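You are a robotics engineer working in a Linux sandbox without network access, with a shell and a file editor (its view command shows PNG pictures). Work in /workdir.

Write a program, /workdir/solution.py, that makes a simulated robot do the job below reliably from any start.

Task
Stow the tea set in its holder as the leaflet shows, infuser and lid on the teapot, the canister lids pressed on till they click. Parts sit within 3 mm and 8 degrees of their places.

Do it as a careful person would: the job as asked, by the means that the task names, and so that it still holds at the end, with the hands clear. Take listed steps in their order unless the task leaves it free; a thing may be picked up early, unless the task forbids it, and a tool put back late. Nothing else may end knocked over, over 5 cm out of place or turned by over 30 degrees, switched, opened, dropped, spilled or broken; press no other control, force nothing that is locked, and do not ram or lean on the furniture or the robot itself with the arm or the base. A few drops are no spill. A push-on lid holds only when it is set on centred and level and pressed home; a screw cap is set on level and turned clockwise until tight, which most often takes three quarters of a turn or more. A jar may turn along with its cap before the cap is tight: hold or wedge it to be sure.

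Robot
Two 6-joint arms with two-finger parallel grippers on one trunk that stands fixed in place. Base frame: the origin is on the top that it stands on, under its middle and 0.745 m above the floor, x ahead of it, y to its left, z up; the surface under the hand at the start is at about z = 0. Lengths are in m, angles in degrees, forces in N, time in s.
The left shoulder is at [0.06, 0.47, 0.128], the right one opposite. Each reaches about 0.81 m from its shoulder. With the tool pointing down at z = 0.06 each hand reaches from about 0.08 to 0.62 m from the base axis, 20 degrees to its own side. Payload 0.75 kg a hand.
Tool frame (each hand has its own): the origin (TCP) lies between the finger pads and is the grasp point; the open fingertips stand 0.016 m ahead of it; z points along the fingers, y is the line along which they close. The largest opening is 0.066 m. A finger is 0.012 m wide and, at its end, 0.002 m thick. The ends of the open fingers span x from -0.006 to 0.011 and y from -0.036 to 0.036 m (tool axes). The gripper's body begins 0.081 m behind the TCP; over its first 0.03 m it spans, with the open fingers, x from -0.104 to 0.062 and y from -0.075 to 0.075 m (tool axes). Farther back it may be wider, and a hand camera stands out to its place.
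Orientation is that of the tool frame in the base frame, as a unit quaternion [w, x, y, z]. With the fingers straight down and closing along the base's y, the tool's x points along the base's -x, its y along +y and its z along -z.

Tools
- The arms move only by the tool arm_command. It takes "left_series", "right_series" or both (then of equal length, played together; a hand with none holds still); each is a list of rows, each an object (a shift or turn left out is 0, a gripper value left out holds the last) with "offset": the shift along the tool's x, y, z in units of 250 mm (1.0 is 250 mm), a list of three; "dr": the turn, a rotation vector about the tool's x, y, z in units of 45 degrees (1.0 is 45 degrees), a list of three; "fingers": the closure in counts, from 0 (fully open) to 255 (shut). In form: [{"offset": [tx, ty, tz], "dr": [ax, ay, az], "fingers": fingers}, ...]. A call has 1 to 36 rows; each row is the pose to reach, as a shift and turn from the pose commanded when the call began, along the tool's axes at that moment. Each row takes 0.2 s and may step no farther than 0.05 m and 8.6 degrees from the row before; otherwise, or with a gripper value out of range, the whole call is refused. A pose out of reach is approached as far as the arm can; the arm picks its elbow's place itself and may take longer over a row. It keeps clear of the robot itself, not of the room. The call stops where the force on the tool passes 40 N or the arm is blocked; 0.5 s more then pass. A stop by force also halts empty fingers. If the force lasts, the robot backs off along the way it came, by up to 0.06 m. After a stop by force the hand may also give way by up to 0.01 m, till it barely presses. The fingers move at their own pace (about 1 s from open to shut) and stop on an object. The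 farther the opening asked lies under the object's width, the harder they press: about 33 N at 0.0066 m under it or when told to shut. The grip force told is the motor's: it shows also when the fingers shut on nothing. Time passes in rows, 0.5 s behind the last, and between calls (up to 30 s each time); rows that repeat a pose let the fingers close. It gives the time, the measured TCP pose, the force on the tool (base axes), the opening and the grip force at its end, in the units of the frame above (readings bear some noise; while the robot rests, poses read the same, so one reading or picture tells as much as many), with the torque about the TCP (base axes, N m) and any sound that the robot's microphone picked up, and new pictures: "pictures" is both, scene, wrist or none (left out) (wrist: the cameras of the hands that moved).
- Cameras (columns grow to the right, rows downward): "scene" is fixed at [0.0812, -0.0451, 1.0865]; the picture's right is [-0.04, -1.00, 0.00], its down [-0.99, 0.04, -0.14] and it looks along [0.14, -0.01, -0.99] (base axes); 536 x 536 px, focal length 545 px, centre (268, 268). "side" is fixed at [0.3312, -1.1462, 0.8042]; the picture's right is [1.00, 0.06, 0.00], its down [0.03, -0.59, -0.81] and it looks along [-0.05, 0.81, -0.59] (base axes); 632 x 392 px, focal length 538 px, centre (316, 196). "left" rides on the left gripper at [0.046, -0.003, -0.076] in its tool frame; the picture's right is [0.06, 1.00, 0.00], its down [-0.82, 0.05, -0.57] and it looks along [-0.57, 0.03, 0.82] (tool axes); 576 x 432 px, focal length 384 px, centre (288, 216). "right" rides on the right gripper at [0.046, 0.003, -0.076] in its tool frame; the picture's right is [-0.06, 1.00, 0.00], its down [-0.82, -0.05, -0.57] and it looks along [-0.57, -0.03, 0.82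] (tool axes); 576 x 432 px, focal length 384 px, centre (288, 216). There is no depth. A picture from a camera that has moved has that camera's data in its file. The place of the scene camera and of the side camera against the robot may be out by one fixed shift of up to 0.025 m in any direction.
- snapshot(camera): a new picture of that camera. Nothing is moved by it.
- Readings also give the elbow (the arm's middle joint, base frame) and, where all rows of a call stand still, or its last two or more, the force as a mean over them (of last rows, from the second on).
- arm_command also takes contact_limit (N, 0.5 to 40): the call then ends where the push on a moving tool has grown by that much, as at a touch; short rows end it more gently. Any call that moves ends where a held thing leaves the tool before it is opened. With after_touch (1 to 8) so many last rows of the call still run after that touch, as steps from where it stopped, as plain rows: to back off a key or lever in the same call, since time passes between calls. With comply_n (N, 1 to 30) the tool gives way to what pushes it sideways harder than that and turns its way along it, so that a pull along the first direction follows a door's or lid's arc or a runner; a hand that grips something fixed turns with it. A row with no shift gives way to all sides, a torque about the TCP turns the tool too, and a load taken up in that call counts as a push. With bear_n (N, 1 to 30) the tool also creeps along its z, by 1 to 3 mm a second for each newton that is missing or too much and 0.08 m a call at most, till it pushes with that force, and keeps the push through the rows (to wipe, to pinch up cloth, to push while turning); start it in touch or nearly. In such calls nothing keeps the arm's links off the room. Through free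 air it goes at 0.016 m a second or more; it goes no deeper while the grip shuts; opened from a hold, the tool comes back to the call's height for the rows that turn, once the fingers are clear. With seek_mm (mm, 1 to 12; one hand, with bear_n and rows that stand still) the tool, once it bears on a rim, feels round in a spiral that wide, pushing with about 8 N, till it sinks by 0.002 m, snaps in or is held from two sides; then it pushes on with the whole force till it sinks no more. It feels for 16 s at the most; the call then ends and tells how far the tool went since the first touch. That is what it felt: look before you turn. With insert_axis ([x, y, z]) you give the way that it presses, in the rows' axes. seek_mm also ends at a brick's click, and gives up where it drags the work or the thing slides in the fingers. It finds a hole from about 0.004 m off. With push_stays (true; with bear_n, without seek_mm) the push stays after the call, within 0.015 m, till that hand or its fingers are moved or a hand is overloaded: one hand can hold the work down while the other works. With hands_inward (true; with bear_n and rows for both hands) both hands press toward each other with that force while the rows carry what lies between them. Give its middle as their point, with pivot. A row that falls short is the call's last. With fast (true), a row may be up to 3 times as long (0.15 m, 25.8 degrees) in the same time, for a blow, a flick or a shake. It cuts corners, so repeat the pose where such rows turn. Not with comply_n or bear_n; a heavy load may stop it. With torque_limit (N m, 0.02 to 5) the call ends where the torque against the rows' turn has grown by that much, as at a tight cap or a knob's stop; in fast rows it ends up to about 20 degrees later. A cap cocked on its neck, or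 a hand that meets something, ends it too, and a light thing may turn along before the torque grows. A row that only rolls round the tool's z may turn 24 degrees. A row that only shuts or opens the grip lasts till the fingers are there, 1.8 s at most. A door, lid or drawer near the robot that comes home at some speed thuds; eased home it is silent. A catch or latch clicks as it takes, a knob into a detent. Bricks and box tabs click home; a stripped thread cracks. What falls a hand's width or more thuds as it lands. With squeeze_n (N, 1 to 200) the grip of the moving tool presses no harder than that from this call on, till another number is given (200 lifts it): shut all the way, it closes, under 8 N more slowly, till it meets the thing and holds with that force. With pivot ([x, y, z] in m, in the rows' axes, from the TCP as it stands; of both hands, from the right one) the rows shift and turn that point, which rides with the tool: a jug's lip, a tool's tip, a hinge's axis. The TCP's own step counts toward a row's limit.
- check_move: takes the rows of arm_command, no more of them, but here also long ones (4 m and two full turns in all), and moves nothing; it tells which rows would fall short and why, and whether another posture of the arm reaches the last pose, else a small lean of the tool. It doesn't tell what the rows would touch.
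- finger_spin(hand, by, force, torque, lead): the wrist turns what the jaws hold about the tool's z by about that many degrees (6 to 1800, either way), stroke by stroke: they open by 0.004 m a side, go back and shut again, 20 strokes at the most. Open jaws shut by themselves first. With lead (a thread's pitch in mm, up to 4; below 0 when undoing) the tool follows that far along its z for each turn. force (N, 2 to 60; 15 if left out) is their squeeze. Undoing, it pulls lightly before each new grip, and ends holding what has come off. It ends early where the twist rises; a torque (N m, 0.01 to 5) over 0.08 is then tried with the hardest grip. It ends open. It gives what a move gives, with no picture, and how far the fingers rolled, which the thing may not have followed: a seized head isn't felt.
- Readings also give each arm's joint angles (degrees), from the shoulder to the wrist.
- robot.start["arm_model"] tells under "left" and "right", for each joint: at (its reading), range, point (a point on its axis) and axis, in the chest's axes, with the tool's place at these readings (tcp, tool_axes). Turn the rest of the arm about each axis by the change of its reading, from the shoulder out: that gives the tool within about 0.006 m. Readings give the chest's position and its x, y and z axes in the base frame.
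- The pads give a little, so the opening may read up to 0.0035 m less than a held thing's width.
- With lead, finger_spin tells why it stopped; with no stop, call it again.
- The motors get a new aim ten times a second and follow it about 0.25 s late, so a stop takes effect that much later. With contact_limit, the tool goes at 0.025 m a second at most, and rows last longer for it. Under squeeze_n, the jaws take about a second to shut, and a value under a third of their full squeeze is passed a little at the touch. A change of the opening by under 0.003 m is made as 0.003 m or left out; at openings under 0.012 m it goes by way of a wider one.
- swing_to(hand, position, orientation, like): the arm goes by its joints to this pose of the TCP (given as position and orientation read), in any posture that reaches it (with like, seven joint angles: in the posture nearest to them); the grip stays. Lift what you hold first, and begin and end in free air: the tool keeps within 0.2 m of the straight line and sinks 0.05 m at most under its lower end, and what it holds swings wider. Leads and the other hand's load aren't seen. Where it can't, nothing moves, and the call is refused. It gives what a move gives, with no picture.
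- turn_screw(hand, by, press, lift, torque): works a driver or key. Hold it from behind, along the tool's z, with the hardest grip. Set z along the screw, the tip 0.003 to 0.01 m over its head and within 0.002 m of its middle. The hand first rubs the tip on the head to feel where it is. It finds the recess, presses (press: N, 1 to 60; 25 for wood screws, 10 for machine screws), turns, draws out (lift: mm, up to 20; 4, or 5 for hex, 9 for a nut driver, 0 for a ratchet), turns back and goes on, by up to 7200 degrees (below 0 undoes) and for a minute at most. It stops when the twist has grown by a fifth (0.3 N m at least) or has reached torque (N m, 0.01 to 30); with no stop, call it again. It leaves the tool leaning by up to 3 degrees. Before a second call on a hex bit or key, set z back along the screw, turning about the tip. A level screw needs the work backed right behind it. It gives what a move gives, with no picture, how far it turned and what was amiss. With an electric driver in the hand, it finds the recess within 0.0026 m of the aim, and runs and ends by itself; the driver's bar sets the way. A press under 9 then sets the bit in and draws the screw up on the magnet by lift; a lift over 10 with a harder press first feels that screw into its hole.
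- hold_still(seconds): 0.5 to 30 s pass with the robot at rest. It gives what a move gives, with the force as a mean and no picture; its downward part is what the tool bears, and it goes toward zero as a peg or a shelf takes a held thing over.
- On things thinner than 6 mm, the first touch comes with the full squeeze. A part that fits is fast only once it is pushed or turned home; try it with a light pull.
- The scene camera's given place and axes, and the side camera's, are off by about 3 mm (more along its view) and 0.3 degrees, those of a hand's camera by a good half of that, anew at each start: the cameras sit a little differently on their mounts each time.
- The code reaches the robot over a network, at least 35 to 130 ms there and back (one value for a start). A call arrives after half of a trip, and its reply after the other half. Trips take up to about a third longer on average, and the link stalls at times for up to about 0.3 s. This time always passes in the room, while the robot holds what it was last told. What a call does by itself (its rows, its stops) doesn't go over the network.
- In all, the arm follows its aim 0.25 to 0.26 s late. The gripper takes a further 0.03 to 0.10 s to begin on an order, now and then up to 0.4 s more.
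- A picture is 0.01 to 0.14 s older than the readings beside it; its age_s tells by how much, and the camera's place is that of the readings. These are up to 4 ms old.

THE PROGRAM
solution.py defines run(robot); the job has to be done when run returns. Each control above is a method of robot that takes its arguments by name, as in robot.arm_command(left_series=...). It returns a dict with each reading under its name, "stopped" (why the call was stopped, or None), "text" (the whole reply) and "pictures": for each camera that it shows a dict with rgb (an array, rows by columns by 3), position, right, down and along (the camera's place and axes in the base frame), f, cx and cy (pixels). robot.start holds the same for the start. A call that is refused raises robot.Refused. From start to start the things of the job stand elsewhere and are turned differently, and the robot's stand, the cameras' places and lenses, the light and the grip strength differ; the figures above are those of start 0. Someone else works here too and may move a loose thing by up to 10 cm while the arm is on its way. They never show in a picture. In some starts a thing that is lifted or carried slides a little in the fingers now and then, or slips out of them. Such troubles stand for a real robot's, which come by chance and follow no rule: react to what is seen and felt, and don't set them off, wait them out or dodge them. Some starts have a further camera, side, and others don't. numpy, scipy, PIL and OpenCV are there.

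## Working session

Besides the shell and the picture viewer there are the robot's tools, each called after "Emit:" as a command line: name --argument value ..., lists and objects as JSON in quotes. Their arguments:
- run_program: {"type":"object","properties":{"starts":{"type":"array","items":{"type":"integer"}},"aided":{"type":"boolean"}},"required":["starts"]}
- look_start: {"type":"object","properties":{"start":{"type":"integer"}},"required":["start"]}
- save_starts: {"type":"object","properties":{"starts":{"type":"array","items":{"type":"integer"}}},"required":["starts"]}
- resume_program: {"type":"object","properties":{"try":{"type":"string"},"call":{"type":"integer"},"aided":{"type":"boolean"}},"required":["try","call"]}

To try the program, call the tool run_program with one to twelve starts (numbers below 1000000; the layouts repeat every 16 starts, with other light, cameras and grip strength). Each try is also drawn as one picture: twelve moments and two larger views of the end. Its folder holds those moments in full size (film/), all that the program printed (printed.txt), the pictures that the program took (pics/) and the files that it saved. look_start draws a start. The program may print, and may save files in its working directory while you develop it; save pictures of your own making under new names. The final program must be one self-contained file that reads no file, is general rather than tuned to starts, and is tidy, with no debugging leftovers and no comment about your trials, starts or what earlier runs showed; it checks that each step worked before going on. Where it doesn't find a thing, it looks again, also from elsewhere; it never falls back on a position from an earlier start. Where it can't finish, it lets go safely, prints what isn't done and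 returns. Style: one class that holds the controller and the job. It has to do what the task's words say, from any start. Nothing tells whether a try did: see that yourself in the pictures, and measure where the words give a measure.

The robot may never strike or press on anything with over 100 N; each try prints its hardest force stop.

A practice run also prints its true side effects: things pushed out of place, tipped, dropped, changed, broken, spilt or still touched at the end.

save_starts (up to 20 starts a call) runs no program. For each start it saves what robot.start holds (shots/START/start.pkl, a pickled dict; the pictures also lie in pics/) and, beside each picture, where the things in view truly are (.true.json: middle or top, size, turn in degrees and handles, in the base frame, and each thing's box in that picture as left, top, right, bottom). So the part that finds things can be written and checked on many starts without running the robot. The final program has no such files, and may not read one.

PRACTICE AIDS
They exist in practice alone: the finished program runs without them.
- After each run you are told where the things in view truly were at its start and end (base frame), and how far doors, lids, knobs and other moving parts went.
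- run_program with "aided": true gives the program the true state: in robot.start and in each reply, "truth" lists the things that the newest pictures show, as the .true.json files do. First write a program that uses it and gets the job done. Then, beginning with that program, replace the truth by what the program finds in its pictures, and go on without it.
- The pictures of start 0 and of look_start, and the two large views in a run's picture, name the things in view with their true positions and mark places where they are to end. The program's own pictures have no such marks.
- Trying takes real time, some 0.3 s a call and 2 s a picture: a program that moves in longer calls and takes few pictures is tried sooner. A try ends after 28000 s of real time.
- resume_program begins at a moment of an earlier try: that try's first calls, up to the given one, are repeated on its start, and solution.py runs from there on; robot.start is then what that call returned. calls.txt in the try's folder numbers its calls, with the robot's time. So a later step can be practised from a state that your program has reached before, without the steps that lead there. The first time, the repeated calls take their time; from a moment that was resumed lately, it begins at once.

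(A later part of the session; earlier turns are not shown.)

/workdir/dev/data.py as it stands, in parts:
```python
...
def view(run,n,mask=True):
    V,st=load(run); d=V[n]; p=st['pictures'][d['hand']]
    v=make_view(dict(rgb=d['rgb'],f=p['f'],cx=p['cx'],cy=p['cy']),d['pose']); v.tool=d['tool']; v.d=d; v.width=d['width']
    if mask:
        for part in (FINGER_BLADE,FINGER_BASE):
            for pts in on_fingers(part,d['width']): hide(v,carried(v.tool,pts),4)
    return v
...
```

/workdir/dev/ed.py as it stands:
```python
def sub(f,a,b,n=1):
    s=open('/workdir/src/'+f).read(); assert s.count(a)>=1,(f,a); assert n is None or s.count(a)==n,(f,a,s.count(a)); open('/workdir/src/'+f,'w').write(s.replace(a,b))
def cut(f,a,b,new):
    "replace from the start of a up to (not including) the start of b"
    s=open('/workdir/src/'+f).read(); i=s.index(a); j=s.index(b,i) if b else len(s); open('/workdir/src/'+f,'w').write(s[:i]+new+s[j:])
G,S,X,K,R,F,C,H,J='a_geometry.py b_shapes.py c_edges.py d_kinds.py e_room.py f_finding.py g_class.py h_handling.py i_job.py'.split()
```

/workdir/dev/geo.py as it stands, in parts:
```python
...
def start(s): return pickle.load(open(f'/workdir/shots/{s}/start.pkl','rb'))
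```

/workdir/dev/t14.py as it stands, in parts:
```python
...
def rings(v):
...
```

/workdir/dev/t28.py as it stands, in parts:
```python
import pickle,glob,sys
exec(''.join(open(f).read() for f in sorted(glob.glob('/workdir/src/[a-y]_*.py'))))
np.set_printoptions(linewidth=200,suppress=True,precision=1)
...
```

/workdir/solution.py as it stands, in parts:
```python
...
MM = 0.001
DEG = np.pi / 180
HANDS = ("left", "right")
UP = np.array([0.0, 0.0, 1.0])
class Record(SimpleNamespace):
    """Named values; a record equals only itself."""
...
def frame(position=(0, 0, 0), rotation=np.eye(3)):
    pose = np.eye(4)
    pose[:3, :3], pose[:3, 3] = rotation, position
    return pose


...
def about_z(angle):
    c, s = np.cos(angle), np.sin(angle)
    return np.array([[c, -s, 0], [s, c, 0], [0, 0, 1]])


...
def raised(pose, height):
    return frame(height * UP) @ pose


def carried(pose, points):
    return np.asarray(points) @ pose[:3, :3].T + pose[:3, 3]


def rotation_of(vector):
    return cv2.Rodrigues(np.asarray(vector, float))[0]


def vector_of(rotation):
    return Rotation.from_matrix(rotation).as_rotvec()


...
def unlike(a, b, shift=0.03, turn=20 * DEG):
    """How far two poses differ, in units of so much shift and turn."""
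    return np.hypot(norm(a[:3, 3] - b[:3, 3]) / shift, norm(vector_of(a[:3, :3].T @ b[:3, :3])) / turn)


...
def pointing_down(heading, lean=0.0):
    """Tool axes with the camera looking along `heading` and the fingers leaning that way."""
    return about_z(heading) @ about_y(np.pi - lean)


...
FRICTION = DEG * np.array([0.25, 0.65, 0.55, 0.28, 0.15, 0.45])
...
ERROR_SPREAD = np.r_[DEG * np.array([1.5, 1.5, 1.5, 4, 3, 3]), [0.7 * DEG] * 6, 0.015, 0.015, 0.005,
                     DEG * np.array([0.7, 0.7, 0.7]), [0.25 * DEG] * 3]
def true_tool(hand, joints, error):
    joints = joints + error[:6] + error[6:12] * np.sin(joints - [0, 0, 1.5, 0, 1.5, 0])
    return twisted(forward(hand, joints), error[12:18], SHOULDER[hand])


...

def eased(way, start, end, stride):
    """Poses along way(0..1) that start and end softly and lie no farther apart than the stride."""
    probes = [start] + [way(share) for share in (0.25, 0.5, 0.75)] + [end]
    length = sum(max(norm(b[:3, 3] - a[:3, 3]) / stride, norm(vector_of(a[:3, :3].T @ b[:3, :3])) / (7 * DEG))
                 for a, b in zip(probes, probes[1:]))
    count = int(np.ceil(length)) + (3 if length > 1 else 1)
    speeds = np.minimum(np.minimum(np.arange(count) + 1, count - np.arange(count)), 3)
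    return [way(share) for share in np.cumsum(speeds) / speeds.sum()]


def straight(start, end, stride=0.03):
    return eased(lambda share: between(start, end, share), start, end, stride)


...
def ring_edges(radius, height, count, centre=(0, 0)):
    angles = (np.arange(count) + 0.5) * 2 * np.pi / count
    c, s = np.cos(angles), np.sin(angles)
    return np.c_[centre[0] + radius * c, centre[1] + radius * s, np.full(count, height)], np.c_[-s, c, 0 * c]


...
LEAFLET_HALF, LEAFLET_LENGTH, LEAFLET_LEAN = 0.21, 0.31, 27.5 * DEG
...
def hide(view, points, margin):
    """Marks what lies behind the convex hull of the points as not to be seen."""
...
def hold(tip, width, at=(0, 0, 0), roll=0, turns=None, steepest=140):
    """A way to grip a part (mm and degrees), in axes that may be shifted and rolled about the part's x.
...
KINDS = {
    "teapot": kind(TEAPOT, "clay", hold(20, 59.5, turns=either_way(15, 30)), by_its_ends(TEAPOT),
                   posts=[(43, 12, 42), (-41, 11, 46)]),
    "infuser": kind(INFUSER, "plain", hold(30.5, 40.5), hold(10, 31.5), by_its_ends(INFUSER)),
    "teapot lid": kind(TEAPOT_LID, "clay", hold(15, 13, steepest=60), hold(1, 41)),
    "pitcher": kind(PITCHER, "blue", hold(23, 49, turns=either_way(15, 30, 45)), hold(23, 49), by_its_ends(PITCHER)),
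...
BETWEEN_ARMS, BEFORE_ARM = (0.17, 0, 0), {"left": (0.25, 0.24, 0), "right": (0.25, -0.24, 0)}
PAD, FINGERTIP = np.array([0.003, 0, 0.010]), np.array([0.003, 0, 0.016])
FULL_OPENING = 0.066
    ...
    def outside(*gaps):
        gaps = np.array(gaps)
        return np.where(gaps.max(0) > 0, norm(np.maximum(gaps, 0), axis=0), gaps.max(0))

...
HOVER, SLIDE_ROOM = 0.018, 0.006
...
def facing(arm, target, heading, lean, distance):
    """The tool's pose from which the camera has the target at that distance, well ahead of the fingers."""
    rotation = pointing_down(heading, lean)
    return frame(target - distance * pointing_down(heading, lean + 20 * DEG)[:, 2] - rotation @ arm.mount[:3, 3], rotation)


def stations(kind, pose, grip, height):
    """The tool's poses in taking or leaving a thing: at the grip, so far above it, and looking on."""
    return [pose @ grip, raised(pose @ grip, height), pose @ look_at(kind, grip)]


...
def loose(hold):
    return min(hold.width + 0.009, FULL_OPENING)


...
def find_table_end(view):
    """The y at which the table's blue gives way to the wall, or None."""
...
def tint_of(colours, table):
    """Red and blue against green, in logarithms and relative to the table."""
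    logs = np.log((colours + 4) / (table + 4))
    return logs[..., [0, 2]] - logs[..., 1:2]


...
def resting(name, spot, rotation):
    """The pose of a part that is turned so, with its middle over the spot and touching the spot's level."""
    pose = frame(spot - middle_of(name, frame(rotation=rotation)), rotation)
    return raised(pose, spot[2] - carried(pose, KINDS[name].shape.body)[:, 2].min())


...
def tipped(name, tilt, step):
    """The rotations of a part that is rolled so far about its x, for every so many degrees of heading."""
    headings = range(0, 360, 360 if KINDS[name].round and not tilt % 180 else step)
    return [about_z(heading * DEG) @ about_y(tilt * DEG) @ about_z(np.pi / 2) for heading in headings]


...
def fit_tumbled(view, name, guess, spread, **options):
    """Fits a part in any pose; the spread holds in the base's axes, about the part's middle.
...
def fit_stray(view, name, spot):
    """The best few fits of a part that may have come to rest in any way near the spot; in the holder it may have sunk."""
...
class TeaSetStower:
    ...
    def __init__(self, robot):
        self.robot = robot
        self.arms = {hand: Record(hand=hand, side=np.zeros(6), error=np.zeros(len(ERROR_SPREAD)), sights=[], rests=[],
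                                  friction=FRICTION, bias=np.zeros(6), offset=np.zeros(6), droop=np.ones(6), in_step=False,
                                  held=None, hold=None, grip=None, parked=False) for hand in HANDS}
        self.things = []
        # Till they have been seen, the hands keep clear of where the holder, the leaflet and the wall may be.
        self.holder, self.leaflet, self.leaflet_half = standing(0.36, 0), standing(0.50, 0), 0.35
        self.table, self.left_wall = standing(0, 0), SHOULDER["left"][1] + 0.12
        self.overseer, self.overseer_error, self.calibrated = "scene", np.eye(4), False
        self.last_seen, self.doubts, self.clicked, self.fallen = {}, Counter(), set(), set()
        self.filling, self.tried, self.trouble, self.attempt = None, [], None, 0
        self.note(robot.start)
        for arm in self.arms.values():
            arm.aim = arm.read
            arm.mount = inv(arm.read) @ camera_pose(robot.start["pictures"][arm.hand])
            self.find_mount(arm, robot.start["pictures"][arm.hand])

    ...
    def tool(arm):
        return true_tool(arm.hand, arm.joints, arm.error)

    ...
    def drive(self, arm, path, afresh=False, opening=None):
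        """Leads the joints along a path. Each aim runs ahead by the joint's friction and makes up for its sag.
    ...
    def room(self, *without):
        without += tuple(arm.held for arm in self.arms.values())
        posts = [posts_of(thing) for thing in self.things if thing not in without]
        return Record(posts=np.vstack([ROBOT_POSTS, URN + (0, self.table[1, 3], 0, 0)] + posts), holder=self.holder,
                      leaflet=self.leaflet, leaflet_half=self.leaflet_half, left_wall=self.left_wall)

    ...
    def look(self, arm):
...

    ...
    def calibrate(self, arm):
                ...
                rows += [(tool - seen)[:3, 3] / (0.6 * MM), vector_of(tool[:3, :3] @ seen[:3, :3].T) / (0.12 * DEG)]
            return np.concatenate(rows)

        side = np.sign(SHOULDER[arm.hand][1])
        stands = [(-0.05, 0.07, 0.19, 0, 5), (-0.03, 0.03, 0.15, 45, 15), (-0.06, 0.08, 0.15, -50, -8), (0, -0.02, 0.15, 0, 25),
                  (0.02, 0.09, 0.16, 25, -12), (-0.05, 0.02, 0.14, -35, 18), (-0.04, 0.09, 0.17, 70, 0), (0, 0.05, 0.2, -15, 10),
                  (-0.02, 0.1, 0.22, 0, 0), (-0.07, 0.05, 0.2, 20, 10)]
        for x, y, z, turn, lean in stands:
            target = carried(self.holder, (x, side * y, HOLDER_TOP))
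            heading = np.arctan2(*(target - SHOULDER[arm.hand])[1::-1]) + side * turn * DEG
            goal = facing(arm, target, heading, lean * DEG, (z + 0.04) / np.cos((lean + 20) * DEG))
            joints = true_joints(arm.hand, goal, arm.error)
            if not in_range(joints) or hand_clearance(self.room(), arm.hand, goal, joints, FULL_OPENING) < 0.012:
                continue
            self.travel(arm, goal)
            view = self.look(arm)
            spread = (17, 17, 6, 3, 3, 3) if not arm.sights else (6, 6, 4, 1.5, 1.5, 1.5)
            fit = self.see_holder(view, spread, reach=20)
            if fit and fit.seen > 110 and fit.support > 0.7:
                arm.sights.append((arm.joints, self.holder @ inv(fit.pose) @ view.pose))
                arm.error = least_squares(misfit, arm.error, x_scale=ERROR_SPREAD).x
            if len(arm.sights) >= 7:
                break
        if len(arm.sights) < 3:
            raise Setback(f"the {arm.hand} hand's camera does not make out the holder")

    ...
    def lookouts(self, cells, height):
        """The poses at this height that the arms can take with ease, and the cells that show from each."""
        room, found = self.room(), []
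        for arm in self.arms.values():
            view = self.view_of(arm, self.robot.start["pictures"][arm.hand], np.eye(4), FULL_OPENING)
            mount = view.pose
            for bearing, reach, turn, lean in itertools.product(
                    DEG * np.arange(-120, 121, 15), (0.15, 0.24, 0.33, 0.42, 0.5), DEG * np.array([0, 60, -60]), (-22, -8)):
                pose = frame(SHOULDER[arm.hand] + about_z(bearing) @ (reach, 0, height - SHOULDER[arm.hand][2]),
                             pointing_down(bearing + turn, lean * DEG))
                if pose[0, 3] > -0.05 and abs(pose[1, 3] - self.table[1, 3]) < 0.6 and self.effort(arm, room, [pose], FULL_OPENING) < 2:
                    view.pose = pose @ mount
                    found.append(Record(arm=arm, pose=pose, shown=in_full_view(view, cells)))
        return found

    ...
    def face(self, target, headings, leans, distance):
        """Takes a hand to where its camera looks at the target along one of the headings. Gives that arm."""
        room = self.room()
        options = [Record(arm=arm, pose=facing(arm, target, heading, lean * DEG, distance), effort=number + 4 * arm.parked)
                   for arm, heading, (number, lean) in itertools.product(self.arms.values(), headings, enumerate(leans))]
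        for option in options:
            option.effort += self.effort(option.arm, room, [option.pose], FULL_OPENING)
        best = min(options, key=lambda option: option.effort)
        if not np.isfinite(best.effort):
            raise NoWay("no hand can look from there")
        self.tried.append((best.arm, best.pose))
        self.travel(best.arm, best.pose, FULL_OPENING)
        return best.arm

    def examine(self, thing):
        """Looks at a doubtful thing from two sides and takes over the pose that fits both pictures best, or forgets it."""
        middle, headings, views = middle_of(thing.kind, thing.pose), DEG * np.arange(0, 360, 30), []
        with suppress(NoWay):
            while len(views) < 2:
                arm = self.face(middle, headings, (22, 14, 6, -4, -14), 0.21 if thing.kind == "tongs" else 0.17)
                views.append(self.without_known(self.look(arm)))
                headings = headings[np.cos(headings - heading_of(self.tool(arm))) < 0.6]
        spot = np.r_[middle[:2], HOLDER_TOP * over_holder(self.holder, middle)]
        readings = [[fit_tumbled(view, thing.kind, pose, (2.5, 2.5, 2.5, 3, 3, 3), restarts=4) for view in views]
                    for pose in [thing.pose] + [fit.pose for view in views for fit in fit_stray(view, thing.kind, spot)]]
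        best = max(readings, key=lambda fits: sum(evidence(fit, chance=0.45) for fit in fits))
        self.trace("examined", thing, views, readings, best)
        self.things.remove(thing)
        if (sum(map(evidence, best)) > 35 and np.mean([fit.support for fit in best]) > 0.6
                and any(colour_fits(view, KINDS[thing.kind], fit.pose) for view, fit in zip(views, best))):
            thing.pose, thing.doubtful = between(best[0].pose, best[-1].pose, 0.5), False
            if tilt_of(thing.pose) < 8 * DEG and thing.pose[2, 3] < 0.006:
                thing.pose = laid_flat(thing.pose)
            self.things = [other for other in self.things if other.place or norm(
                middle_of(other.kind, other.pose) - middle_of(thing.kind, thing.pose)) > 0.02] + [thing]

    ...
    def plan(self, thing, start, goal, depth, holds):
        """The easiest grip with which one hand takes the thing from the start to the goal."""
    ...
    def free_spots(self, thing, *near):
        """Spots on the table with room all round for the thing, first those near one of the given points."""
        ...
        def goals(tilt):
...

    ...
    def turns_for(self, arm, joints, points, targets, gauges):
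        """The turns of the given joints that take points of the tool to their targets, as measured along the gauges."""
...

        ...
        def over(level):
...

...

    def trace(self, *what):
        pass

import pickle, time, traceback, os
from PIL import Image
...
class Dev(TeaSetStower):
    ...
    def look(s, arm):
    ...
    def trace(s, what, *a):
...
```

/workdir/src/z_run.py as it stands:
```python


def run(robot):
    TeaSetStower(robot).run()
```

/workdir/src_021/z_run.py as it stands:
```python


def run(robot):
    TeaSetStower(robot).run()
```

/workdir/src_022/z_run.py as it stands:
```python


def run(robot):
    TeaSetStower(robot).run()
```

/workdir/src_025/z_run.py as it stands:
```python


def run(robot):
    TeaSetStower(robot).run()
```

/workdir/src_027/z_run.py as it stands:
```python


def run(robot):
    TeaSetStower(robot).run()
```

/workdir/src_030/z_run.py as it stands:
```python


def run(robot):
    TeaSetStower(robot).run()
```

Emit:
run_program --starts '[33,44,38]' --aided true

```text
start 33: the program ran to its end; ended at 357 s after 219 calls; force stops 0; side effects: none; picture: runs/031_start33/film.png
truly, at the start (base frame, m): tea set holder middle [0.368, -0.017, 0.015], turned -93.0 degrees; tasting cup middle [0.047, 0.312, 0.018], turned 102.0 degrees; aroma cup middle [0.271, 0.514, 0.025], turned -118.0 degrees; tasting cup middle [0.312, 0.314, 0.018], turned -155.0 degrees; aroma cup middle [0.433, 0.436, 0.025], turned -19.0 degrees; tasting cup middle [0.266, -0.288, 0.018], turned -2.0 degrees; aroma cup middle [0.326, -0.38, 0.025], turned -59.0 degrees; tasting cup middle [0.335, -0.483, 0.018], turned 4.0 degrees; aroma cup middle [0.242, -0.225, 0.025], turned 89.0 degrees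; clay teapot middle [0.426, 0.281, 0.023], turned -7.0 degrees; tea infuser middle [0.188, 0.254, 0.019], turned 23.0 degrees; teapot lid middle [0.108, 0.074, 0.013], turned 115.0 degrees; tea pitcher middle [0.15, -0.279, 0.03], turned 34.0 degrees; black tea canister middle [0.347, -0.275, 0.03], turned 8.0 degrees; gold tea canister middle [0.044, -0.286, 0.03], turned -121.0 degrees; pair of tea tongs middle [0.155, -0.062, 0.008], turned 83.0 degrees
truly, at the end (base frame, m): tea set holder middle [0.368, -0.017, 0.015], turned -93.0 degrees; tasting cup middle [0.047, 0.312, 0.018], turned 102.0 degrees; aroma cup middle [0.386, 0.092, 0.037], turned 179.0 degrees; tasting cup middle [0.327, 0.096, 0.034], turned -160.0 degrees; aroma cup middle [0.433, 0.436, 0.025], turned -19.0 degrees; tasting cup middle [0.266, -0.288, 0.018], turned -2.0 degrees; aroma cup middle [0.326, -0.38, 0.025], turned -59.0 degrees; tasting cup middle [0.335, -0.483, 0.018], turned 4.0 degrees; aroma cup middle [0.242, -0.225, 0.025], turned 89.0 degrees; clay teapot middle [0.447, 0.023, 0.035], turned -92.0 degrees; tea infuser middle [0.447, 0.024, 0.048], turned 95.0 degrees; teapot lid middle [0.108, 0.074, 0.013], turned 115.0 degrees; tea pitcher middle [0.15, -0.279, 0.03], turned 34.0 degrees; black tea canister middle [0.347, -0.275, 0.03], turned 8.0 degrees; gold tea canister middle [0.044, -0.286, 0.03], turned -121.0 degrees; pair of tea tongs middle [0.155, -0.062, 0.008], turned 83.0 degrees

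start 44: the program ran to its end; ended at 411 s after 237 calls; force stops 0; side effects: none; picture: runs/031_start44/film.png
truly, at the start (base frame, m): tea set holder middle [0.348, 0.113, 0.015], turned -89.0 degrees; tasting cup middle [0.134, 0.582, 0.018], turned 14.0 degrees; aroma cup middle [0.228, 0.373, 0.025], turned -137.0 degrees; tasting cup middle [0.21, 0.529, 0.018], turned -179.0 degrees; aroma cup middle [0.09, 0.147, 0.025], turned -72.0 degrees; tasting cup middle [0.444, -0.144, 0.018], turned 0.0 degrees; aroma cup middle [0.189, -0.047, 0.025], turned 24.0 degrees; tasting cup middle [0.226, -0.122, 0.018], turned 120.0 degrees; aroma cup middle [0.101, -0.018, 0.025], turned 164.0 degrees; clay teapot middle [0.48, 0.522, 0.023], turned 45.0 degrees; tea infuser middle [0.412, 0.381, 0.019], turned 110.0 degrees; teapot lid middle [0.107, 0.229, 0.013], turned 7.0 degrees; tea pitcher middle [0.067, -0.122, 0.03], turned -163.0 degrees; black tea canister middle [0.103, -0.21, 0.03], turned -144.0 degrees; gold tea canister middle [0.254, -0.238, 0.03], turned -168.0 degrees; pair of tea tongs middle [0.186, 0.141, 0.008], turned -84.0 degrees
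truly, at the end (base frame, m): tea set holder middle [0.348, 0.113, 0.015], turned -89.0 degrees; tasting cup middle [0.297, 0.223, 0.034], turned -46.0 degrees; aroma cup middle [0.357, 0.224, 0.037], turned -151.0 degrees; tasting cup middle [0.21, 0.529, 0.018], turned -179.0 degrees; aroma cup middle [0.09, 0.147, 0.025], turned -72.0 degrees; tasting cup middle [0.444, -0.144, 0.018], turned 0.0 degrees; aroma cup middle [0.189, -0.047, 0.025], turned 24.0 degrees; tasting cup middle [0.226, -0.122, 0.018], turned 120.0 degrees; aroma cup middle [0.101, -0.018, 0.025], turned 164.0 degrees; clay teapot middle [0.424, 0.16, 0.035], turned -89.0 degrees; tea infuser middle [0.425, 0.164, 0.048], turned 111.0 degrees; teapot lid middle [0.107, 0.229, 0.013], turned 7.0 degrees; tea pitcher middle [0.067, -0.122, 0.03], turned -163.0 degrees; black tea canister middle [0.103, -0.21, 0.03], turned -144.0 degrees; gold tea canister middle [0.254, -0.238, 0.03], turned -168.0 degrees; pair of tea tongs middle [0.186, 0.141, 0.008], turned -84.0 degrees

start 38: the program ran to its end; ended at 329 s after 200 calls; force stops 0; side effects: none; picture: runs/031_start38/film.png
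truly, at the start (base frame, m): tea set holder middle [0.353, 0.036, 0.015], turned -96.0 degrees; tasting cup middle [0.234, 0.284, 0.018], turned 124.0 degrees; aroma cup middle [0.146, 0.284, 0.025], turned -70.0 degrees; tasting cup middle [0.101, 0.183, 0.018], turned 75.0 degrees; aroma cup middle [0.272, 0.362, 0.025], turned 59.0 degrees; tasting cup middle [0.013, -0.314, 0.018], turned 141.0 degrees; aroma cup middle [0.192, -0.2, 0.025], turned 145.0 degrees; tasting cup middle [0.109, -0.22, 0.018], turned -142.0 degrees; aroma cup middle [0.124, 0.014, 0.025], turned -173.0 degrees; clay teapot middle [0.383, 0.33, 0.023], turned 28.0 degrees; tea infuser middle [0.225, 0.462, 0.019], turned -149.0 degrees; teapot lid middle [0.368, 0.431, 0.013], turned -56.0 degrees; tea pitcher middle [0.114, -0.09, 0.03], turned 79.0 degrees; black tea canister middle [0.218, -0.448, 0.03], turned 159.0 degrees; gold tea canister middle [0.265, -0.275, 0.03], turned -171.0 degrees; pair of tea tongs middle [0.179, 0.041, 0.008], turned -85.0 degrees
truly, at the end (base frame, m): tea set holder middle [0.353, 0.036, 0.015], turned -96.0 degrees; tasting cup middle [0.317, 0.152, 0.034], turned 132.0 degrees; aroma cup middle [0.146, 0.284, 0.025], turned -70.0 degrees; tasting cup middle [0.101, 0.183, 0.018], turned 75.0 degrees; aroma cup middle [0.377, 0.145, 0.037], turned 38.0 degrees; tasting cup middle [0.013, -0.314, 0.018], turned 141.0 degrees; aroma cup middle [0.192, -0.2, 0.025], turned 145.0 degrees; tasting cup middle [0.109, -0.22, 0.018], turned -142.0 degrees; aroma cup middle [0.124, 0.014, 0.025], turned -173.0 degrees; clay teapot middle [0.435, 0.073, 0.035], turned -97.0 degrees; tea infuser middle [0.435, 0.077, 0.048], turned 98.0 degrees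; teapot lid middle [0.368, 0.431, 0.013], turned -56.0 degrees; tea pitcher middle [0.114, -0.09, 0.03], turned 79.0 degrees; black tea canister middle [0.218, -0.448, 0.03], turned 159.0 degrees; gold tea canister middle [0.265, -0.275, 0.03], turned -171.0 degrees; pair of tea tongs middle [0.179, 0.041, 0.008], turned -85.0 degrees
```

```bash
cd /workdir; for d in runs/031*; do echo == $d; grep -E "OVERSEER|^holder|above|RESULT|SETBACK|LETGO|Trace|#|EXAM|SEATED|holder None" $d/dbg.txt | cut -c1-170; done
```

```text
== runs/031_start33
  37   69.6 above 0.9753050628721963 0.9743687014665864 0.047033688523195685
holder [366.27 -15.22] -3.313316696462357 leaflet [0.52 0.08] 0.21
OVERSEER side
 100  184.6 SEATED teapot [ 0.61 -0.15  0.52  0.2   0.51  0.11] tilt 0.5 
RESULT True
 112  200.9 holder None
 113  200.9 above 0.12564517247452464 0.9369523267921643 1.298621561767276
 113  200.9 SETBACK the holder has been moved
 147  246.4 SEATED infuser [  1.74  -0.44   0.29  -0.45   0.04 164.78] tilt 0.3 
RESULT True
 171  279.4 SEATED aroma cup 0 [  0.24  -1.49   0.33   0.1   -0.34 -60.38] tilt 0.3 
RESULT True
LETGO
   # 184 arm_command stopped in row 6 (left hand): the force on the tool changed by as much as was asked; the commanded pose now lies on the row's line, as far along as t
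LETGO done
 193  313.0 EXAMINED tasting cup [191, 193] ['[312. 313.  18.] t0 0.81/76', '[312. 314.  18.] t0 0.78/72'] {0: 148, 90: 24, 60: 25, 120: 23, 180: 67} TRUE [314. 312.  18.
 217  352.1 SEATED tasting cup 0 [ 0.92 -1.07  0.75 -0.07 -0.19 89.42] tilt 0.2 
RESULT True
== runs/031_start38
  37   72.5 above 0.9903689676264201 0.9905070532522465 0.1334886429501845
holder [347.18  36.95] -6.396875990996017 leaflet [0.52 0.02] 0.21
OVERSEER side
  80  146.0 SEATED teapot [-0.98  0.9   1.2  -0.02  0.3  -0.87] tilt 0.3 
RESULT True
  92  165.9 holder None
  93  165.9 above 0.18793523467444856 0.9353953460919271 1.2919552292916447
  93  165.9 SETBACK the holder has been moved
 130  217.5 SEATED infuser [ -1.01   0.24   0.72  -0.14   0.49 -15.36] tilt 0.5 
RESULT True
 154  250.4 SEATED aroma cup 0 [  0.3   -0.46   0.37  -0.33  -0.36 -14.72] tilt 0.5 
RESULT True
LETGO
   # 167 arm_command stopped in row 6 (left hand): the force on the tool changed by as much as was asked; the commanded pose now lies on the row's line, as far along as t
LETGO done
 176  286.4 EXAMINED tasting cup [174, 176] ['[232. 281.  18.] t0 0.78/69', '[233. 280.  18.] t0 0.77/70'] {0: 140, 90: 25, 120: 23, 60: 26, 180: 67} TRUE [238. 280.  18.
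 198  324.2 SEATED tasting cup 0 [-0.12 -0.01  0.79 -0.13  0.05 14.94] tilt 0.1 
RESULT True
== runs/031_start44
  37   67.5 above 0.9883328209961064 0.9886244560878802 0.12854343265583468
holder [347.49 116.79] 1.3646158419831478 leaflet [0.52 0.02] 0.21
OVERSEER side
 113  218.6 SEATED teapot [-1.33  0.85  0.93  0.32  0.04 -0.83] tilt 0.3 
RESULT True
 127  238.7 holder None
 128  238.7 above 0.14097292272479423 0.9449350281174096 1.295668007118983
 128  238.7 SETBACK the holder has been moved
 163  285.1 SEATED infuser [ 0.33  1.19  0.43 -0.23 -0.47 90.56] tilt 0.5 
RESULT True
 189  319.5 SEATED aroma cup 0 [  0.29  -0.36   0.31  -0.52  -0.29 -15.26] tilt 0.6 
RESULT True
LETGO
   # 203 arm_command stopped in row 6 (left hand): the force on the tool changed by as much as was asked; the commanded pose now lies on the row's line, as far along as t
LETGO done
 213  365.3 EXAMINED tasting cup [210, 213] ['[141. 587.  17.] t0 0.84/77', '[141. 586.  17.] t0 0.87/77'] {0: 153, 120: 20, 30: 30, 60: 23, 180: 42, 150: 23} TRUE [140. 
 235  406.4 SEATED tasting cup 0 [  0.76   0.3    0.82  -0.49  -0.49 -59.93] tilt 0.7 
RESULT True
```

```bash
cd /workdir; cat > dev/build.py <<'E'
"no arguments: the final program; 'plain': the same with its trace hooks; else: with hooks and the named dev files"
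import sys,glob,re
text=''.join(open(f).read() for f in sorted(glob.glob('/workdir/src/[a-y]_*.py')))
names=sys.argv[1:]
if not names:
    text=re.sub(r'^ *self\.trace\(.*\)\n','',text,flags=re.M).replace('\n    def trace(self, *what):\n        pass\n','')
    assert 'trace' not in text
tail=open('/workdir/src/z_run.py').read() if names in ([],['plain']) else '\n'.join(open(f'/workdir/dev/{n}.py').read() for n in names)
open('/workdir/solution.py','w').write(text+tail)
E
cat > dev/lint.py <<'E'
import ast,re,sys,collections,builtins
src=open('/workdir/solution.py').read(); tree=ast.parse(src)
loads=collections.Counter(n.id for n in ast.walk(tree) if isinstance(n,ast.Name) and isinstance(n.ctx,ast.Load))
attrs=collections.Counter(n.attr for n in ast.walk(tree) if isinstance(n,ast.Attribute) and isinstance(n.ctx,ast.Load))
top=set()
for n in tree.body:
    names=[n.name] if isinstance(n,(ast.FunctionDef,ast.ClassDef)) else [x.id for t in n.targets for x in ast.walk(t) if isinstance(x,ast.Name)] if isinstance(n,ast.Assign) else [(a.asname or a.name) for a in n.names] if isinstance(n,(ast.Import,ast.ImportFrom)) else []
    top|=set(names)
    for x in names:
        if not loads[x] and x!='run': print('unused global',x)
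    if isinstance(n,ast.ClassDef):
        for m in n.body:
            if isinstance(m,ast.FunctionDef) and not attrs[m.name] and not m.name.startswith('__'): print('unused method',m.name)
for n in ast.walk(tree):
    if isinstance(n,ast.Attribute) and isinstance(n.ctx,ast.Store) and not attrs[n.attr]: print('attr never read',n.attr,n.lineno)
    if isinstance(n,ast.Call) and getattr(n.func,'id','')=='Record':
        for k in n.keywords:
            if k.arg and not attrs[k.arg]: print('field never read',k.arg,n.lineno)
funcs=[n for n in tree.body if isinstance(n,ast.FunctionDef)]+[m for n in tree.body if isinstance(n,ast.ClassDef) for m in n.body if isinstance(m,ast.FunctionDef)]
for f in funcs:
    L={x.id for x in ast.walk(f) if isinstance(x,ast.Name) and isinstance(x.ctx,ast.Load)}
    S={x.id for x in ast.walk(f) if isinstance(x,ast.Name) and isinstance(x.ctx,ast.Store)}|{a.arg for x in ast.walk(f) if isinstance(x,ast.arguments) for a in x.args+x.kwonlyargs+[y for y in (x.vararg,x.kwarg) if y]}|{x.name for x in ast.walk(f) if isinstance(x,(ast.FunctionDef,ast.ExceptHandler)) and x is not f and x.name}
    if S-L-{'_','self'}: print('unused local',f.name,S-L-{'_','self'})
    if L-S-top-set(dir(builtins)): print('undefined',f.name,L-S-top-set(dir(builtins)))
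lim=int(sys.argv[1]) if len(sys.argv)>1 else 120
long=[(i+1,len(l)) for i,l in enumerate(src.split('\n')) if len(l)>lim]; print(len(src.split('\n')),'lines;',len(long),'longer than',lim,long)
E
python dev/build.py; python dev/lint.py; python dev/lint.py 125 | tail -1
```

```text
unused local holder_shape {'eye'}
unused local flat_shape {'eye'}
unused local fingers_shape {'eye'}
1966 lines; 38 longer than 120 [(273, 122), (302, 123), (337, 124), (360, 122), (535, 124), (587, 124), (640, 124), (678, 127), (680, 122), (728, 122), (732, 132), (738, 123), (756, 123), (891, 121), (993, 122), (1023, 123), (1069, 133), (1076, 127), (1148, 125), (1162, 132), (1213, 126), (1236, 130), (1241, 128), (1242, 129), (1325, 124), (1328, 136), (1416, 123), (1417, 121), (1428, 123), (1437, 121), (1479, 124), (1531, 121), (1532, 123), (1536, 128), (1646, 127), (1663, 122), (1884, 125), (1900, 133)]
1966 lines; 13 longer than 125 [(678, 127), (732, 132), (1069, 133), (1076, 127), (1162, 132), (1213, 126), (1236, 130), (1241, 128), (1242, 129), (1328, 136), (1536, 128), (1646, 127), (1900, 133)]
```

```bash
cd /workdir; awk 'length>120{print FILENAME":"FNR": "$0}' src/*.py | sed 's/^src.//' | grep -v "self.trace"
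```

```text
b_shapes.py:42:         corners = [about_z(angle * DEG) @ (rings[0][0] + np.interp(abs(angle), *lip), 0, rings[0][1]) for angle in angles]
b_shapes.py:71:     return Record(outline=outline, rising=False, body=body, hull=np.vstack([body] + [middle[:, :3] for middle, _ in axes]),
b_shapes.py:106:     sides = (((118, 148), (118, -148)), ((101, -165), (-101, -165)), ((-118, -148), (-118, 148)), ((-101, 165), (101, 165)))
b_shapes.py:129: FINGER_BLADE = [(8.3, 0, 16), (-1.6, 0, 16), (8, 3.4, 16), (-20, 5.2, -35), (19.5, 27, -41), (16, 6, -41), (-20, 27, -35)]
d_kinds.py:21:             pieces = pieces + [line_edges(MM * np.array([(x, near * y, 0), (x, near * y, 16)]), 1.5 * MM) for x, y in outer]
d_kinds.py:73: TINTS = {"plain": (0.12, -0.08), "green": (-0.05, -0.2), "blue": (-0.12, 0.2), "clay": (0.42, -0.18), "gold": (0.26, -0.55)}
e_room.py:13:     ((8.3, 3.4, 16), (23, 35, -60)), ((-1.6, 3.4, 16), (-29, 30, -60)))] + [[(26, 42, -46), (26, 20, -46), (-15, 42, -46)]])
e_room.py:51:     posts = outside(norm(points[:, None, :2] - room.posts[:, :2], axis=2) - room.posts[:, 2], points[:, 2:] - room.posts[:, 3])
e_room.py:53:     leaflet = outside(z * np.sin(LEAFLET_LEAN) - x * np.cos(LEAFLET_LEAN), abs(y) - room.leaflet_half, z - 0.285) - 8 * MM
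e_room.py:101:     """The leans of the fingers (degrees) that may suit a thing in all these poses, each with the least slant it takes."""
e_room.py:105:     return [(signed, norm(lean - tilts)) for lean in sorted(leans, key=lambda lean: norm(lean - tilts)) for signed in {lean, -lean}]
e_room.py:111:     return hold.axes @ frame((hold.tip + 0.006 * np.cos(lean) + 0.005 * abs(np.sin(lean))) * UP - rotation @ PAD, rotation)
e_room.py:129:     return frame(target - distance * pointing_down(heading, lean + 20 * DEG)[:, 2] - rotation @ arm.mount[:3, 3], rotation)
f_finding.py:122:     brown = cv2.morphologyEx(np.uint8(seen & (tint_of(colours, table)[..., 0] > 0.27)), cv2.MORPH_CLOSE, np.ones((5, 5)))
f_finding.py:224:     """The best few fits of a part that may have come to rest in any way near the spot; in the holder it may have sunk."""
g_class.py:23:                                   friction=FRICTION, bias=np.zeros(6), offset=np.zeros(6), droop=np.ones(6), in_step=False,
g_class.py:69:             count = int(max(norm(aim[:3, 3] - last[:3, 3]) / 0.049, norm(vector_of(last[:3, :3].T @ aim[:3, :3])) / (8.5 * DEG))) + 1
g_class.py:76:             rows = [{"offset": (step[:3, 3] / 0.25).tolist(), "dr": (vector_of(step[:3, :3]) / (45 * DEG)).tolist(), **fingers}
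g_class.py:148:         load = arm.held and np.vstack([carried(inv(start) @ raised(start, -drop) @ arm.grip, KINDS[arm.held.kind].shape.hull)
g_class.py:162:             poses = straight(start, up) * int(up[2, 3] > start[2, 3]) + across + straight(over, goal) * int(over[2, 3] > goal[2, 3])
g_class.py:213:             hide(view, np.vstack([ring_edges(radius - 0.012, z, 12, (x, y))[0] for z in np.linspace(0, min(top, 0.2), 5)]), 0)
g_class.py:236:                 tool, seen = true_tool(arm.hand, joints, error), camera @ inv(arm.mount @ frame(rotation=rotation_of(error[18:])))
g_class.py:241:         stands = [(-0.05, 0.07, 0.19, 0, 5), (-0.03, 0.03, 0.15, 45, 15), (-0.06, 0.08, 0.15, -50, -8), (0, -0.02, 0.15, 0, 25),
g_class.py:242:                   (0.02, 0.09, 0.16, 25, -12), (-0.05, 0.02, 0.14, -35, 18), (-0.04, 0.09, 0.17, 70, 0), (0, 0.05, 0.2, -15, 10),
g_class.py:327:                     DEG * np.arange(-120, 121, 15), (0.15, 0.24, 0.33, 0.42, 0.5), DEG * np.array([0, 60, -60]), (-22, -8)):
g_class.py:330:                 if pose[0, 3] > -0.05 and abs(pose[1, 3] - self.table[1, 3]) < 0.6 and self.effort(arm, room, [pose], FULL_OPENING) < 2:
g_class.py:420:         options = [Record(arm=arm, pose=facing(arm, target, heading, lean * DEG, distance), effort=number + 4 * arm.parked)
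g_class.py:421:                    for arm, heading, (number, lean) in itertools.product(self.arms.values(), headings, enumerate(leans))]
g_class.py:432:         """Looks at a doubtful thing from two sides and takes over the pose that fits both pictures best, or forgets it."""
g_class.py:441:                     for pose in [thing.pose] + [fit.pose for view in views for fit in fit_stray(view, thing.kind, spot)]]
h_handling.py:21:         return strain @ strain + sum(4 * np.exp(-unlike(poses[0], pose) ** 2) for other, pose in self.tried if other is arm)
h_handling.py:73:             for spot in self.free_spots(thing, *BEFORE_ARM.values()) if fallen else self.free_spots(thing, BETWEEN_ARMS):
h_handling.py:74:                 yield from (resting(thing.kind, spot + height * UP, rotation) for rotation in tipped(thing.kind, tilt, 60))
h_handling.py:78:                 return min(60, *(self.plan(thing, goal, upright, 0, holds).effort for upright in itertools.islice(goals(0), 3)))
h_handling.py:191:                 self.drive(arm, [arm.joints + 0.7 * self.turns_for(arm, [3, 4, 5][:1 + len(points)], points, targets, gauges)])
h_handling.py:208:             twists = [np.r_[0, 0, 0, angle * DEG * view.tool[:3, 1]] for angle in (0, 10, -10, 20, -20, 32, -32, 45, -45)]
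i_job.py:58:         """The last resort with a thing that cannot be set down properly: lowers it till it touches and opens the fingers."""
i_job.py:74:                 efforts = [self.effort(arm, room, stations(KINDS[thing.kind], pose, grip, HOVER), loose(arm.hold)) for pose in poses]
```

```bash
cd /workdir/dev; python - <<'E'
from ed import *
sub(S,'''        corners = [about_z(angle * DEG) @ (rings[0][0] + np.interp(abs(angle), *lip), 0, rings[0][1]) for angle in angles]
''','''        corners = [about_z(angle * DEG) @ (rings[0][0] + np.interp(abs(angle), *lip), 0, rings[0][1])
                   for angle in angles]
''')
sub(S,'''    return Record(outline=outline, rising=False, body=body, hull=np.vstack([body] + [middle[:, :3] for middle, _ in axes]),
                  radius=''','''    hull = np.vstack([body] + [middle[:, :3] for middle, _ in axes])
    return Record(outline=outline, rising=False, body=body, hull=hull,
                  radius=''')
sub(S,'''((101, -165), (-101, -165)), ((-118, -148), (-118, 148)), ((-101, 165), (101, 165)))''','''((101, -165), (-101, -165)),
             ((-118, -148), (-118, 148)), ((-101, 165), (101, 165)))''')
sub(S,'''(-20, 5.2, -35), (19.5, 27, -41), (16, 6, -41), (-20, 27, -35)]''','''(-20, 5.2, -35),
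                (19.5, 27, -41), (16, 6, -41), (-20, 27, -35)]''')
sub(K,'''(x, near * y, 16)]), 1.5 * MM) for x, y in outer]''','''(x, near * y, 16)]), 1.5 * MM)
                               for x, y in outer]''')
sub(K,'''"blue": (-0.12, 0.2), "clay": (0.42, -0.18), "gold": (0.26, -0.55)}''','''"blue": (-0.12, 0.2),
         "clay": (0.42, -0.18), "gold": (0.26, -0.55)}''')
sub(R,'''((-1.6, 3.4, 16), (-29, 30, -60)))] + [[(26, 42, -46), (26, 20, -46), (-15, 42, -46)]])''','''((-1.6, 3.4, 16), (-29, 30, -60)))]
    + [[(26, 42, -46), (26, 20, -46), (-15, 42, -46)]])''')
sub(R,'''    posts = outside(norm(points[:, None, :2] - room.posts[:, :2], axis=2) - room.posts[:, 2], points[:, 2:] - room.posts[:, 3])
''','''    posts = outside(norm(points[:, None, :2] - room.posts[:, :2], axis=2) - room.posts[:, 2],
                    points[:, 2:] - room.posts[:, 3])
''')
sub(R,'''    leaflet = outside(z * np.sin(LEAFLET_LEAN) - x * np.cos(LEAFLET_LEAN), abs(y) - room.leaflet_half, z - 0.285) - 8 * MM
''','''    before = z * np.sin(LEAFLET_LEAN) - x * np.cos(LEAFLET_LEAN)
    leaflet = outside(before, abs(y) - room.leaflet_half, z - 0.285) - 8 * MM
''')
sub(R,'''"""The leans of the fingers (degrees) that may suit a thing in all these poses, each with the least slant it takes."""''','''"""The leans of the fingers (degrees) that may suit a thing in all these poses, each with its least slant."""''')
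sub(R,'''    return [(signed, norm(lean - tilts)) for lean in sorted(leans, key=lambda lean: norm(lean - tilts)) for signed in {lean, -lean}]
''','''    leans.sort(key=lambda lean: norm(lean - tilts))
    return [(signed, norm(lean - tilts)) for lean in leans for signed in {lean, -lean}]
''')
sub(R,'''    return hold.axes @ frame((hold.tip + 0.006 * np.cos(lean) + 0.005 * abs(np.sin(lean))) * UP - rotation @ PAD, rotation)
''','''    pad_height = hold.tip + 0.006 * np.cos(lean) + 0.005 * abs(np.sin(lean))
    return hold.axes @ frame(pad_height * UP - rotation @ PAD, rotation)
''')
sub(R,'''    rotation = pointing_down(heading, lean)
    return frame(target - distance * pointing_down(heading, lean + 20 * DEG)[:, 2] - rotation @ arm.mount[:3, 3], rotation)
''','''    rotation, line_of_sight = pointing_down(heading, lean), pointing_down(heading, lean + 20 * DEG)[:, 2]
    return frame(target - distance * line_of_sight - rotation @ arm.mount[:3, 3], rotation)
''')
sub(F,'''    brown = cv2.morphologyEx(np.uint8(seen & (tint_of(colours, table)[..., 0] > 0.27)), cv2.MORPH_CLOSE, np.ones((5, 5)))
''','''    brown = np.uint8(seen & (tint_of(colours, table)[..., 0] > 0.27))
    brown = cv2.morphologyEx(brown, cv2.MORPH_CLOSE, np.ones((5, 5)))
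''')
sub(F,'''"""The best few fits of a part that may have come to rest in any way near the spot; in the holder it may have sunk."""''','''"""The best few fits of a part that has come to rest in any way near the spot; in the holder it may have sunk."""''')
cut(C,'        self.arms = {hand: Record(','        self.things = []','''        self.arms = {hand: Record(hand=hand, error=np.zeros(len(ERROR_SPREAD)), sights=[], rests=[], side=np.zeros(6),
                                  friction=FRICTION, bias=np.zeros(6), offset=np.zeros(6), droop=np.ones(6),
                                  in_step=False, parked=False, held=None, hold=None, grip=None) for hand in HANDS}
''')
sub(C,'''            count = int(max(norm(aim[:3, 3] - last[:3, 3]) / 0.049, norm(vector_of(last[:3, :3].T @ aim[:3, :3])) / (8.5 * DEG))) + 1
''','''            count = int(strides(last, aim, 0.049, 8.5 * DEG)) + 1
''')
sub(G,'''def eased(way, start, end, stride):''','''def strides(start, end, shift, turn):
    """How many steps of at most so much shift and turn lie between two poses."""
    return max(norm(end[:3, 3] - start[:3, 3]) / shift, norm(vector_of(start[:3, :3].T @ end[:3, :3])) / turn)


def eased(way, start, end, stride):''')
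sub(G,'''    length = sum(max(norm(b[:3, 3] - a[:3, 3]) / stride, norm(vector_of(a[:3, :3].T @ b[:3, :3])) / (7 * DEG))
                 for a, b in zip(probes, probes[1:]))
''','''    length = sum(strides(a, b, stride, 7 * DEG) for a, b in zip(probes, probes[1:]))
''')
sub(C,'''            rows = [{"offset": (step[:3, 3] / 0.25).tolist(), "dr": (vector_of(step[:3, :3]) / (45 * DEG)).tolist(), **fingers}
                    for step in steps]
''','''            rows = [{"offset": (step[:3, 3] / 0.25).tolist(), "dr": (vector_of(step[:3, :3]) / (45 * DEG)).tolist(),
                     **fingers} for step in steps]
''')
sub(C,'''        load = arm.held and np.vstack([carried(inv(start) @ raised(start, -drop) @ arm.grip, KINDS[arm.held.kind].shape.hull)
                                       for drop in (0, SLIDE_ROOM)])
''','''        load = arm.held and np.vstack([
            carried(inv(start) @ raised(start, -drop) @ arm.grip, KINDS[arm.held.kind].shape.hull)
            for drop in (0, SLIDE_ROOM)])
''')
sub(C,'''            poses = straight(start, up) * int(up[2, 3] > start[2, 3]) + across + straight(over, goal) * int(over[2, 3] > goal[2, 3])
''','''            poses = (straight(start, up) * int(up[2, 3] > start[2, 3]) + across
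                     + straight(over, goal) * int(over[2, 3] > goal[2, 3]))
''')
sub(C,'''            hide(view, np.vstack([ring_edges(radius - 0.012, z, 12, (x, y))[0] for z in np.linspace(0, min(top, 0.2), 5)]), 0)
''','''            rings = [ring_edges(radius - 0.012, z, 12, (x, y))[0] for z in np.linspace(0, min(top, 0.2), 5)]
            hide(view, np.vstack(rings), 0)
''')
sub(C,'''                tool, seen = true_tool(arm.hand, joints, error), camera @ inv(arm.mount @ frame(rotation=rotation_of(error[18:])))
''','''                tool = true_tool(arm.hand, joints, error)
                seen = camera @ inv(arm.mount @ frame(rotation=rotation_of(error[18:])))
''')
cut(C,'        stands = [(-0.05, 0.07','            target = carried(self.holder, (x, side','''        for x, y, z, turn, lean in CALIBRATION_LOOKS:
''')
sub(R,'''PAD, FINGERTIP =''','''# The point of the holder to look at (y toward the arm's side), the hand's height, and its turn and lean in degrees.
CALIBRATION_LOOKS = [(-0.05, 0.07, 0.19, 0, 5), (-0.03, 0.03, 0.15, 45, 15), (-0.06, 0.08, 0.15, -50, -8),
                     (0, -0.02, 0.15, 0, 25), (0.02, 0.09, 0.16, 25, -12), (-0.05, 0.02, 0.14, -35, 18),
                     (-0.04, 0.09, 0.17, 70, 0), (0, 0.05, 0.2, -15, 10), (-0.02, 0.1, 0.22, 0, 0),
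                     (-0.07, 0.05, 0.2, 20, 10)]
PAD, FINGERTIP =''')
sub(C,'''            for bearing, reach, turn, lean in itertools.product(
                    DEG * np.arange(-120, 121, 15), (0.15, 0.24, 0.33, 0.42, 0.5), DEG * np.array([0, 60, -60]), (-22, -8)):
''','''            for bearing, reach, turn, lean in itertools.product(
                    DEG * np.arange(-120, 121, 15), (0.15, 0.24, 0.33, 0.42, 0.5), (0, 60, -60), (-22, -8)):
''')
sub(C,'''                             pointing_down(bearing + turn, lean * DEG))
                if pose[0, 3] > -0.05 and abs(pose[1, 3] - self.table[1, 3]) < 0.6 and self.effort(arm, room, [pose], FULL_OPENING) < 2:
''','''                             pointing_down(bearing + turn * DEG, lean * DEG))
                over_table = pose[0, 3] > -0.05 and abs(pose[1, 3] - self.table[1, 3]) < 0.6
                if over_table and self.effort(arm, room, [pose], FULL_OPENING) < 2:
''')
cut(C,'        room = self.room()\n        options = [Record(arm=arm, pose=facing','        best = min(options, key=lambda option','''        room, options = self.room(), []
        for arm, heading, (number, lean) in itertools.product(self.arms.values(), headings, enumerate(leans)):
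            pose = facing(arm, target, heading, lean * DEG, distance)
            effort = number + 4 * arm.parked + self.effort(arm, room, [pose], FULL_OPENING)
            options.append(Record(arm=arm, pose=pose, effort=effort))
''')
sub(C,'''"""Looks at a doubtful thing from two sides and takes over the pose that fits both pictures best, or forgets it."""''','''"""Looks at a doubtful thing from two sides and takes over the pose that fits both best, or forgets it."""''')
sub(C,'''        readings = [[fit_tumbled(view, thing.kind, pose, (2.5, 2.5, 2.5, 3, 3, 3), restarts=4) for view in views]
                    for pose in [thing.pose] + [fit.pose for view in views for fit in fit_stray(view, thing.kind, spot)]]
''','''        guesses = [thing.pose] + [fit.pose for view in views for fit in fit_stray(view, thing.kind, spot)]
        readings = [[fit_tumbled(view, thing.kind, guess, (2.5, 2.5, 2.5, 3, 3, 3), restarts=4) for view in views]
                    for guess in guesses]
''')
sub(H,'''        return strain @ strain + sum(4 * np.exp(-unlike(poses[0], pose) ** 2) for other, pose in self.tried if other is arm)
''','''        repeats = sum(np.exp(-unlike(poses[0], pose) ** 2) for other, pose in self.tried if other is arm)
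        return strain @ strain + 4 * repeats
''')
sub(H,'''            for spot in self.free_spots(thing, *BEFORE_ARM.values()) if fallen else self.free_spots(thing, BETWEEN_ARMS):
                yield from (resting(thing.kind, spot + height * UP, rotation) for rotation in tipped(thing.kind, tilt, 60))
''','''            for spot in self.free_spots(thing, *(BEFORE_ARM.values() if fallen else [BETWEEN_ARMS])):
                for rotation in tipped(thing.kind, tilt, 60):
                    yield resting(thing.kind, spot + height * UP, rotation)
''')
sub(H,'''                return min(60, *(self.plan(thing, goal, upright, 0, holds).effort for upright in itertools.islice(goals(0), 3)))
''','''                uprights = itertools.islice(goals(0), 3)
                return min([60] + [self.plan(thing, goal, upright, 0, holds).effort for upright in uprights])
''')
sub(H,'''                self.drive(arm, [arm.joints + 0.7 * self.turns_for(arm, [3, 4, 5][:1 + len(points)], points, targets, gauges)])
''','''                turns = self.turns_for(arm, [3, 4, 5][:1 + len(points)], points, targets, gauges)
                self.drive(arm, [arm.joints + 0.7 * turns])
''')
sub(H,'''            twists = [np.r_[0, 0, 0, angle * DEG * view.tool[:3, 1]] for angle in (0, 10, -10, 20, -20, 32, -32, 45, -45)]
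''','''            twists = [np.r_[0, 0, 0, angle * DEG * view.tool[:3, 1]]
                      for angle in (0, 10, -10, 20, -20, 32, -32, 45, -45)]
''')
sub(J,'''"""The last resort with a thing that cannot be set down properly: lowers it till it touches and opens the fingers."""''','''"""The last resort with a thing that cannot be set down properly: lowers it till it touches and lets go."""''')
sub(J,'''                efforts = [self.effort(arm, room, stations(KINDS[thing.kind], pose, grip, HOVER), loose(arm.hold)) for pose in poses]
''','''                efforts = [self.effort(arm, room, stations(KINDS[thing.kind], pose, grip, HOVER), loose(arm.hold))
                           for pose in poses]
''')
sub(C,'''        view = self.look(arm)
        end = find_table_end(view)
        self.trace("wall", view, end)
''','''        view = self.look(arm)
        end = find_table_end(view)
        self.trace("wall", view, end)
''')
sub(G,'''def eased(way''','''def eased(way''')
E
cd ..; python dev/build.py; python dev/lint.py; sed -n 1,12p solution.py; tail -30 solution.py; grep -n "#" solution.py | grep -v "# ---" | cut -c1-160
```

```text
unused local holder_shape {'eye'}
unused local flat_shape {'eye'}
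unused local fingers_shape {'eye'}
1996 lines; 0 longer than 120 []
"""Stows a tea set in its holder with two soft arms, guided by the hand cameras.

The scene camera finds the things. The holder's pockets then serve as a calibration target that
tells where each hand truly is. Every thing is located again from close by before it is gripped,
measured in the hand, and lined up over its place before it is lowered.
Lengths are in metres; angles are in radians unless a name or a comment says degrees.
"""
import itertools
from collections import Counter
from contextlib import suppress
from types import SimpleNamespace

        print(f"Gave up a step: {self.trouble}.")
        return False

    def undone(self):
        return [name for name in PLACES if not self.thing_at(name)]

    def uppermost(self):
        """The placed things with nothing on them, sorted by the hand that put them there."""
        covered = [PLACES[thing.place].on for thing in self.placed_things()]
        return sorted((thing for thing in self.placed_things() if thing.place not in covered),
                      key=lambda thing: thing.lookout[0].hand)

    def run(self):
        if self.persist(self.get_bearings):
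            self.persist(self.find_wall)
            self.persist(self.survey)
            for _ in range(3):
                for name in self.undone():
                    if PLACES[name].on not in self.undone():
                        self.persist(self.stow, name)
                for thing in self.uppermost():
                    self.persist(self.review, thing)
                if not self.undone():
                    break
        self.persist(self.withdraw)
        print(f"Not done: {', '.join(self.undone())}." if self.undone() else "The tea set is stowed.")


def run(robot):
    TeaSetStower(robot).run()
123:# Plans keep to the easy range of the joints; the moves that carry them out may use the full range.
162:# For each joint: how briskly its aim crosses the friction when it turns back, and how much of its last miss is made up.
164:# How far into its friction the aim of a resting joint may lie; beyond that, the heavy ones creep.
166:# An arm's error: six joint offsets, six joint gains, the shift and turn of its base, the turn of its camera.
238:# An outline is a pair of arrays, edge points and their tangents, for a given place of the eye.
595:# Red and blue against green, in logarithms and relative to the table. White, steel and black are plain.
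615:# The tongs go in heel first: tilted, and a little toward their tips.
626:# In the leaflet's order.
642:# For the table, y is counted from its middle. Its left end is against a wall, and an urn stands beyond its right end.
646:# The point of the holder to look at (y toward the arm's side), the hand's height, and its turn and lean in degrees.
663:# Posts are upright cylinders: x, y, radius, top. These are the camera mast and the feet of the arms.
1047:        # Till they have been seen, the hands keep clear of where the holder, the leaflet and the wall may be.
1687:            # Their height and slope hardly show from here, and are left as they were unless that fits worse.
1805:            # From the front a slope looks like a turn, for which their trench has no room.
```

```bash
cd /workdir/dev; python - <<'E'
from ed import *
cut(G,'The scene camera finds the things.','Lengths are in metres','''A fixed camera finds the holder, whose pockets then serve as a calibration target that tells where each
hand truly is. The hand cameras find the parts. Each part is located again from close by before it is
gripped, measured in the hand, lined up over its place, lowered, and looked at once it is in.
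''')
E
cd ..; python dev/build.py; python dev/lint.py | tail -1; python -c "import solution; print('ok')"; md5sum solution.py; cp -r src src_032
```

```text
1996 lines; 0 longer than 120 []
ok
b543cce0a694814dcb3936856e012036  solution.py
```

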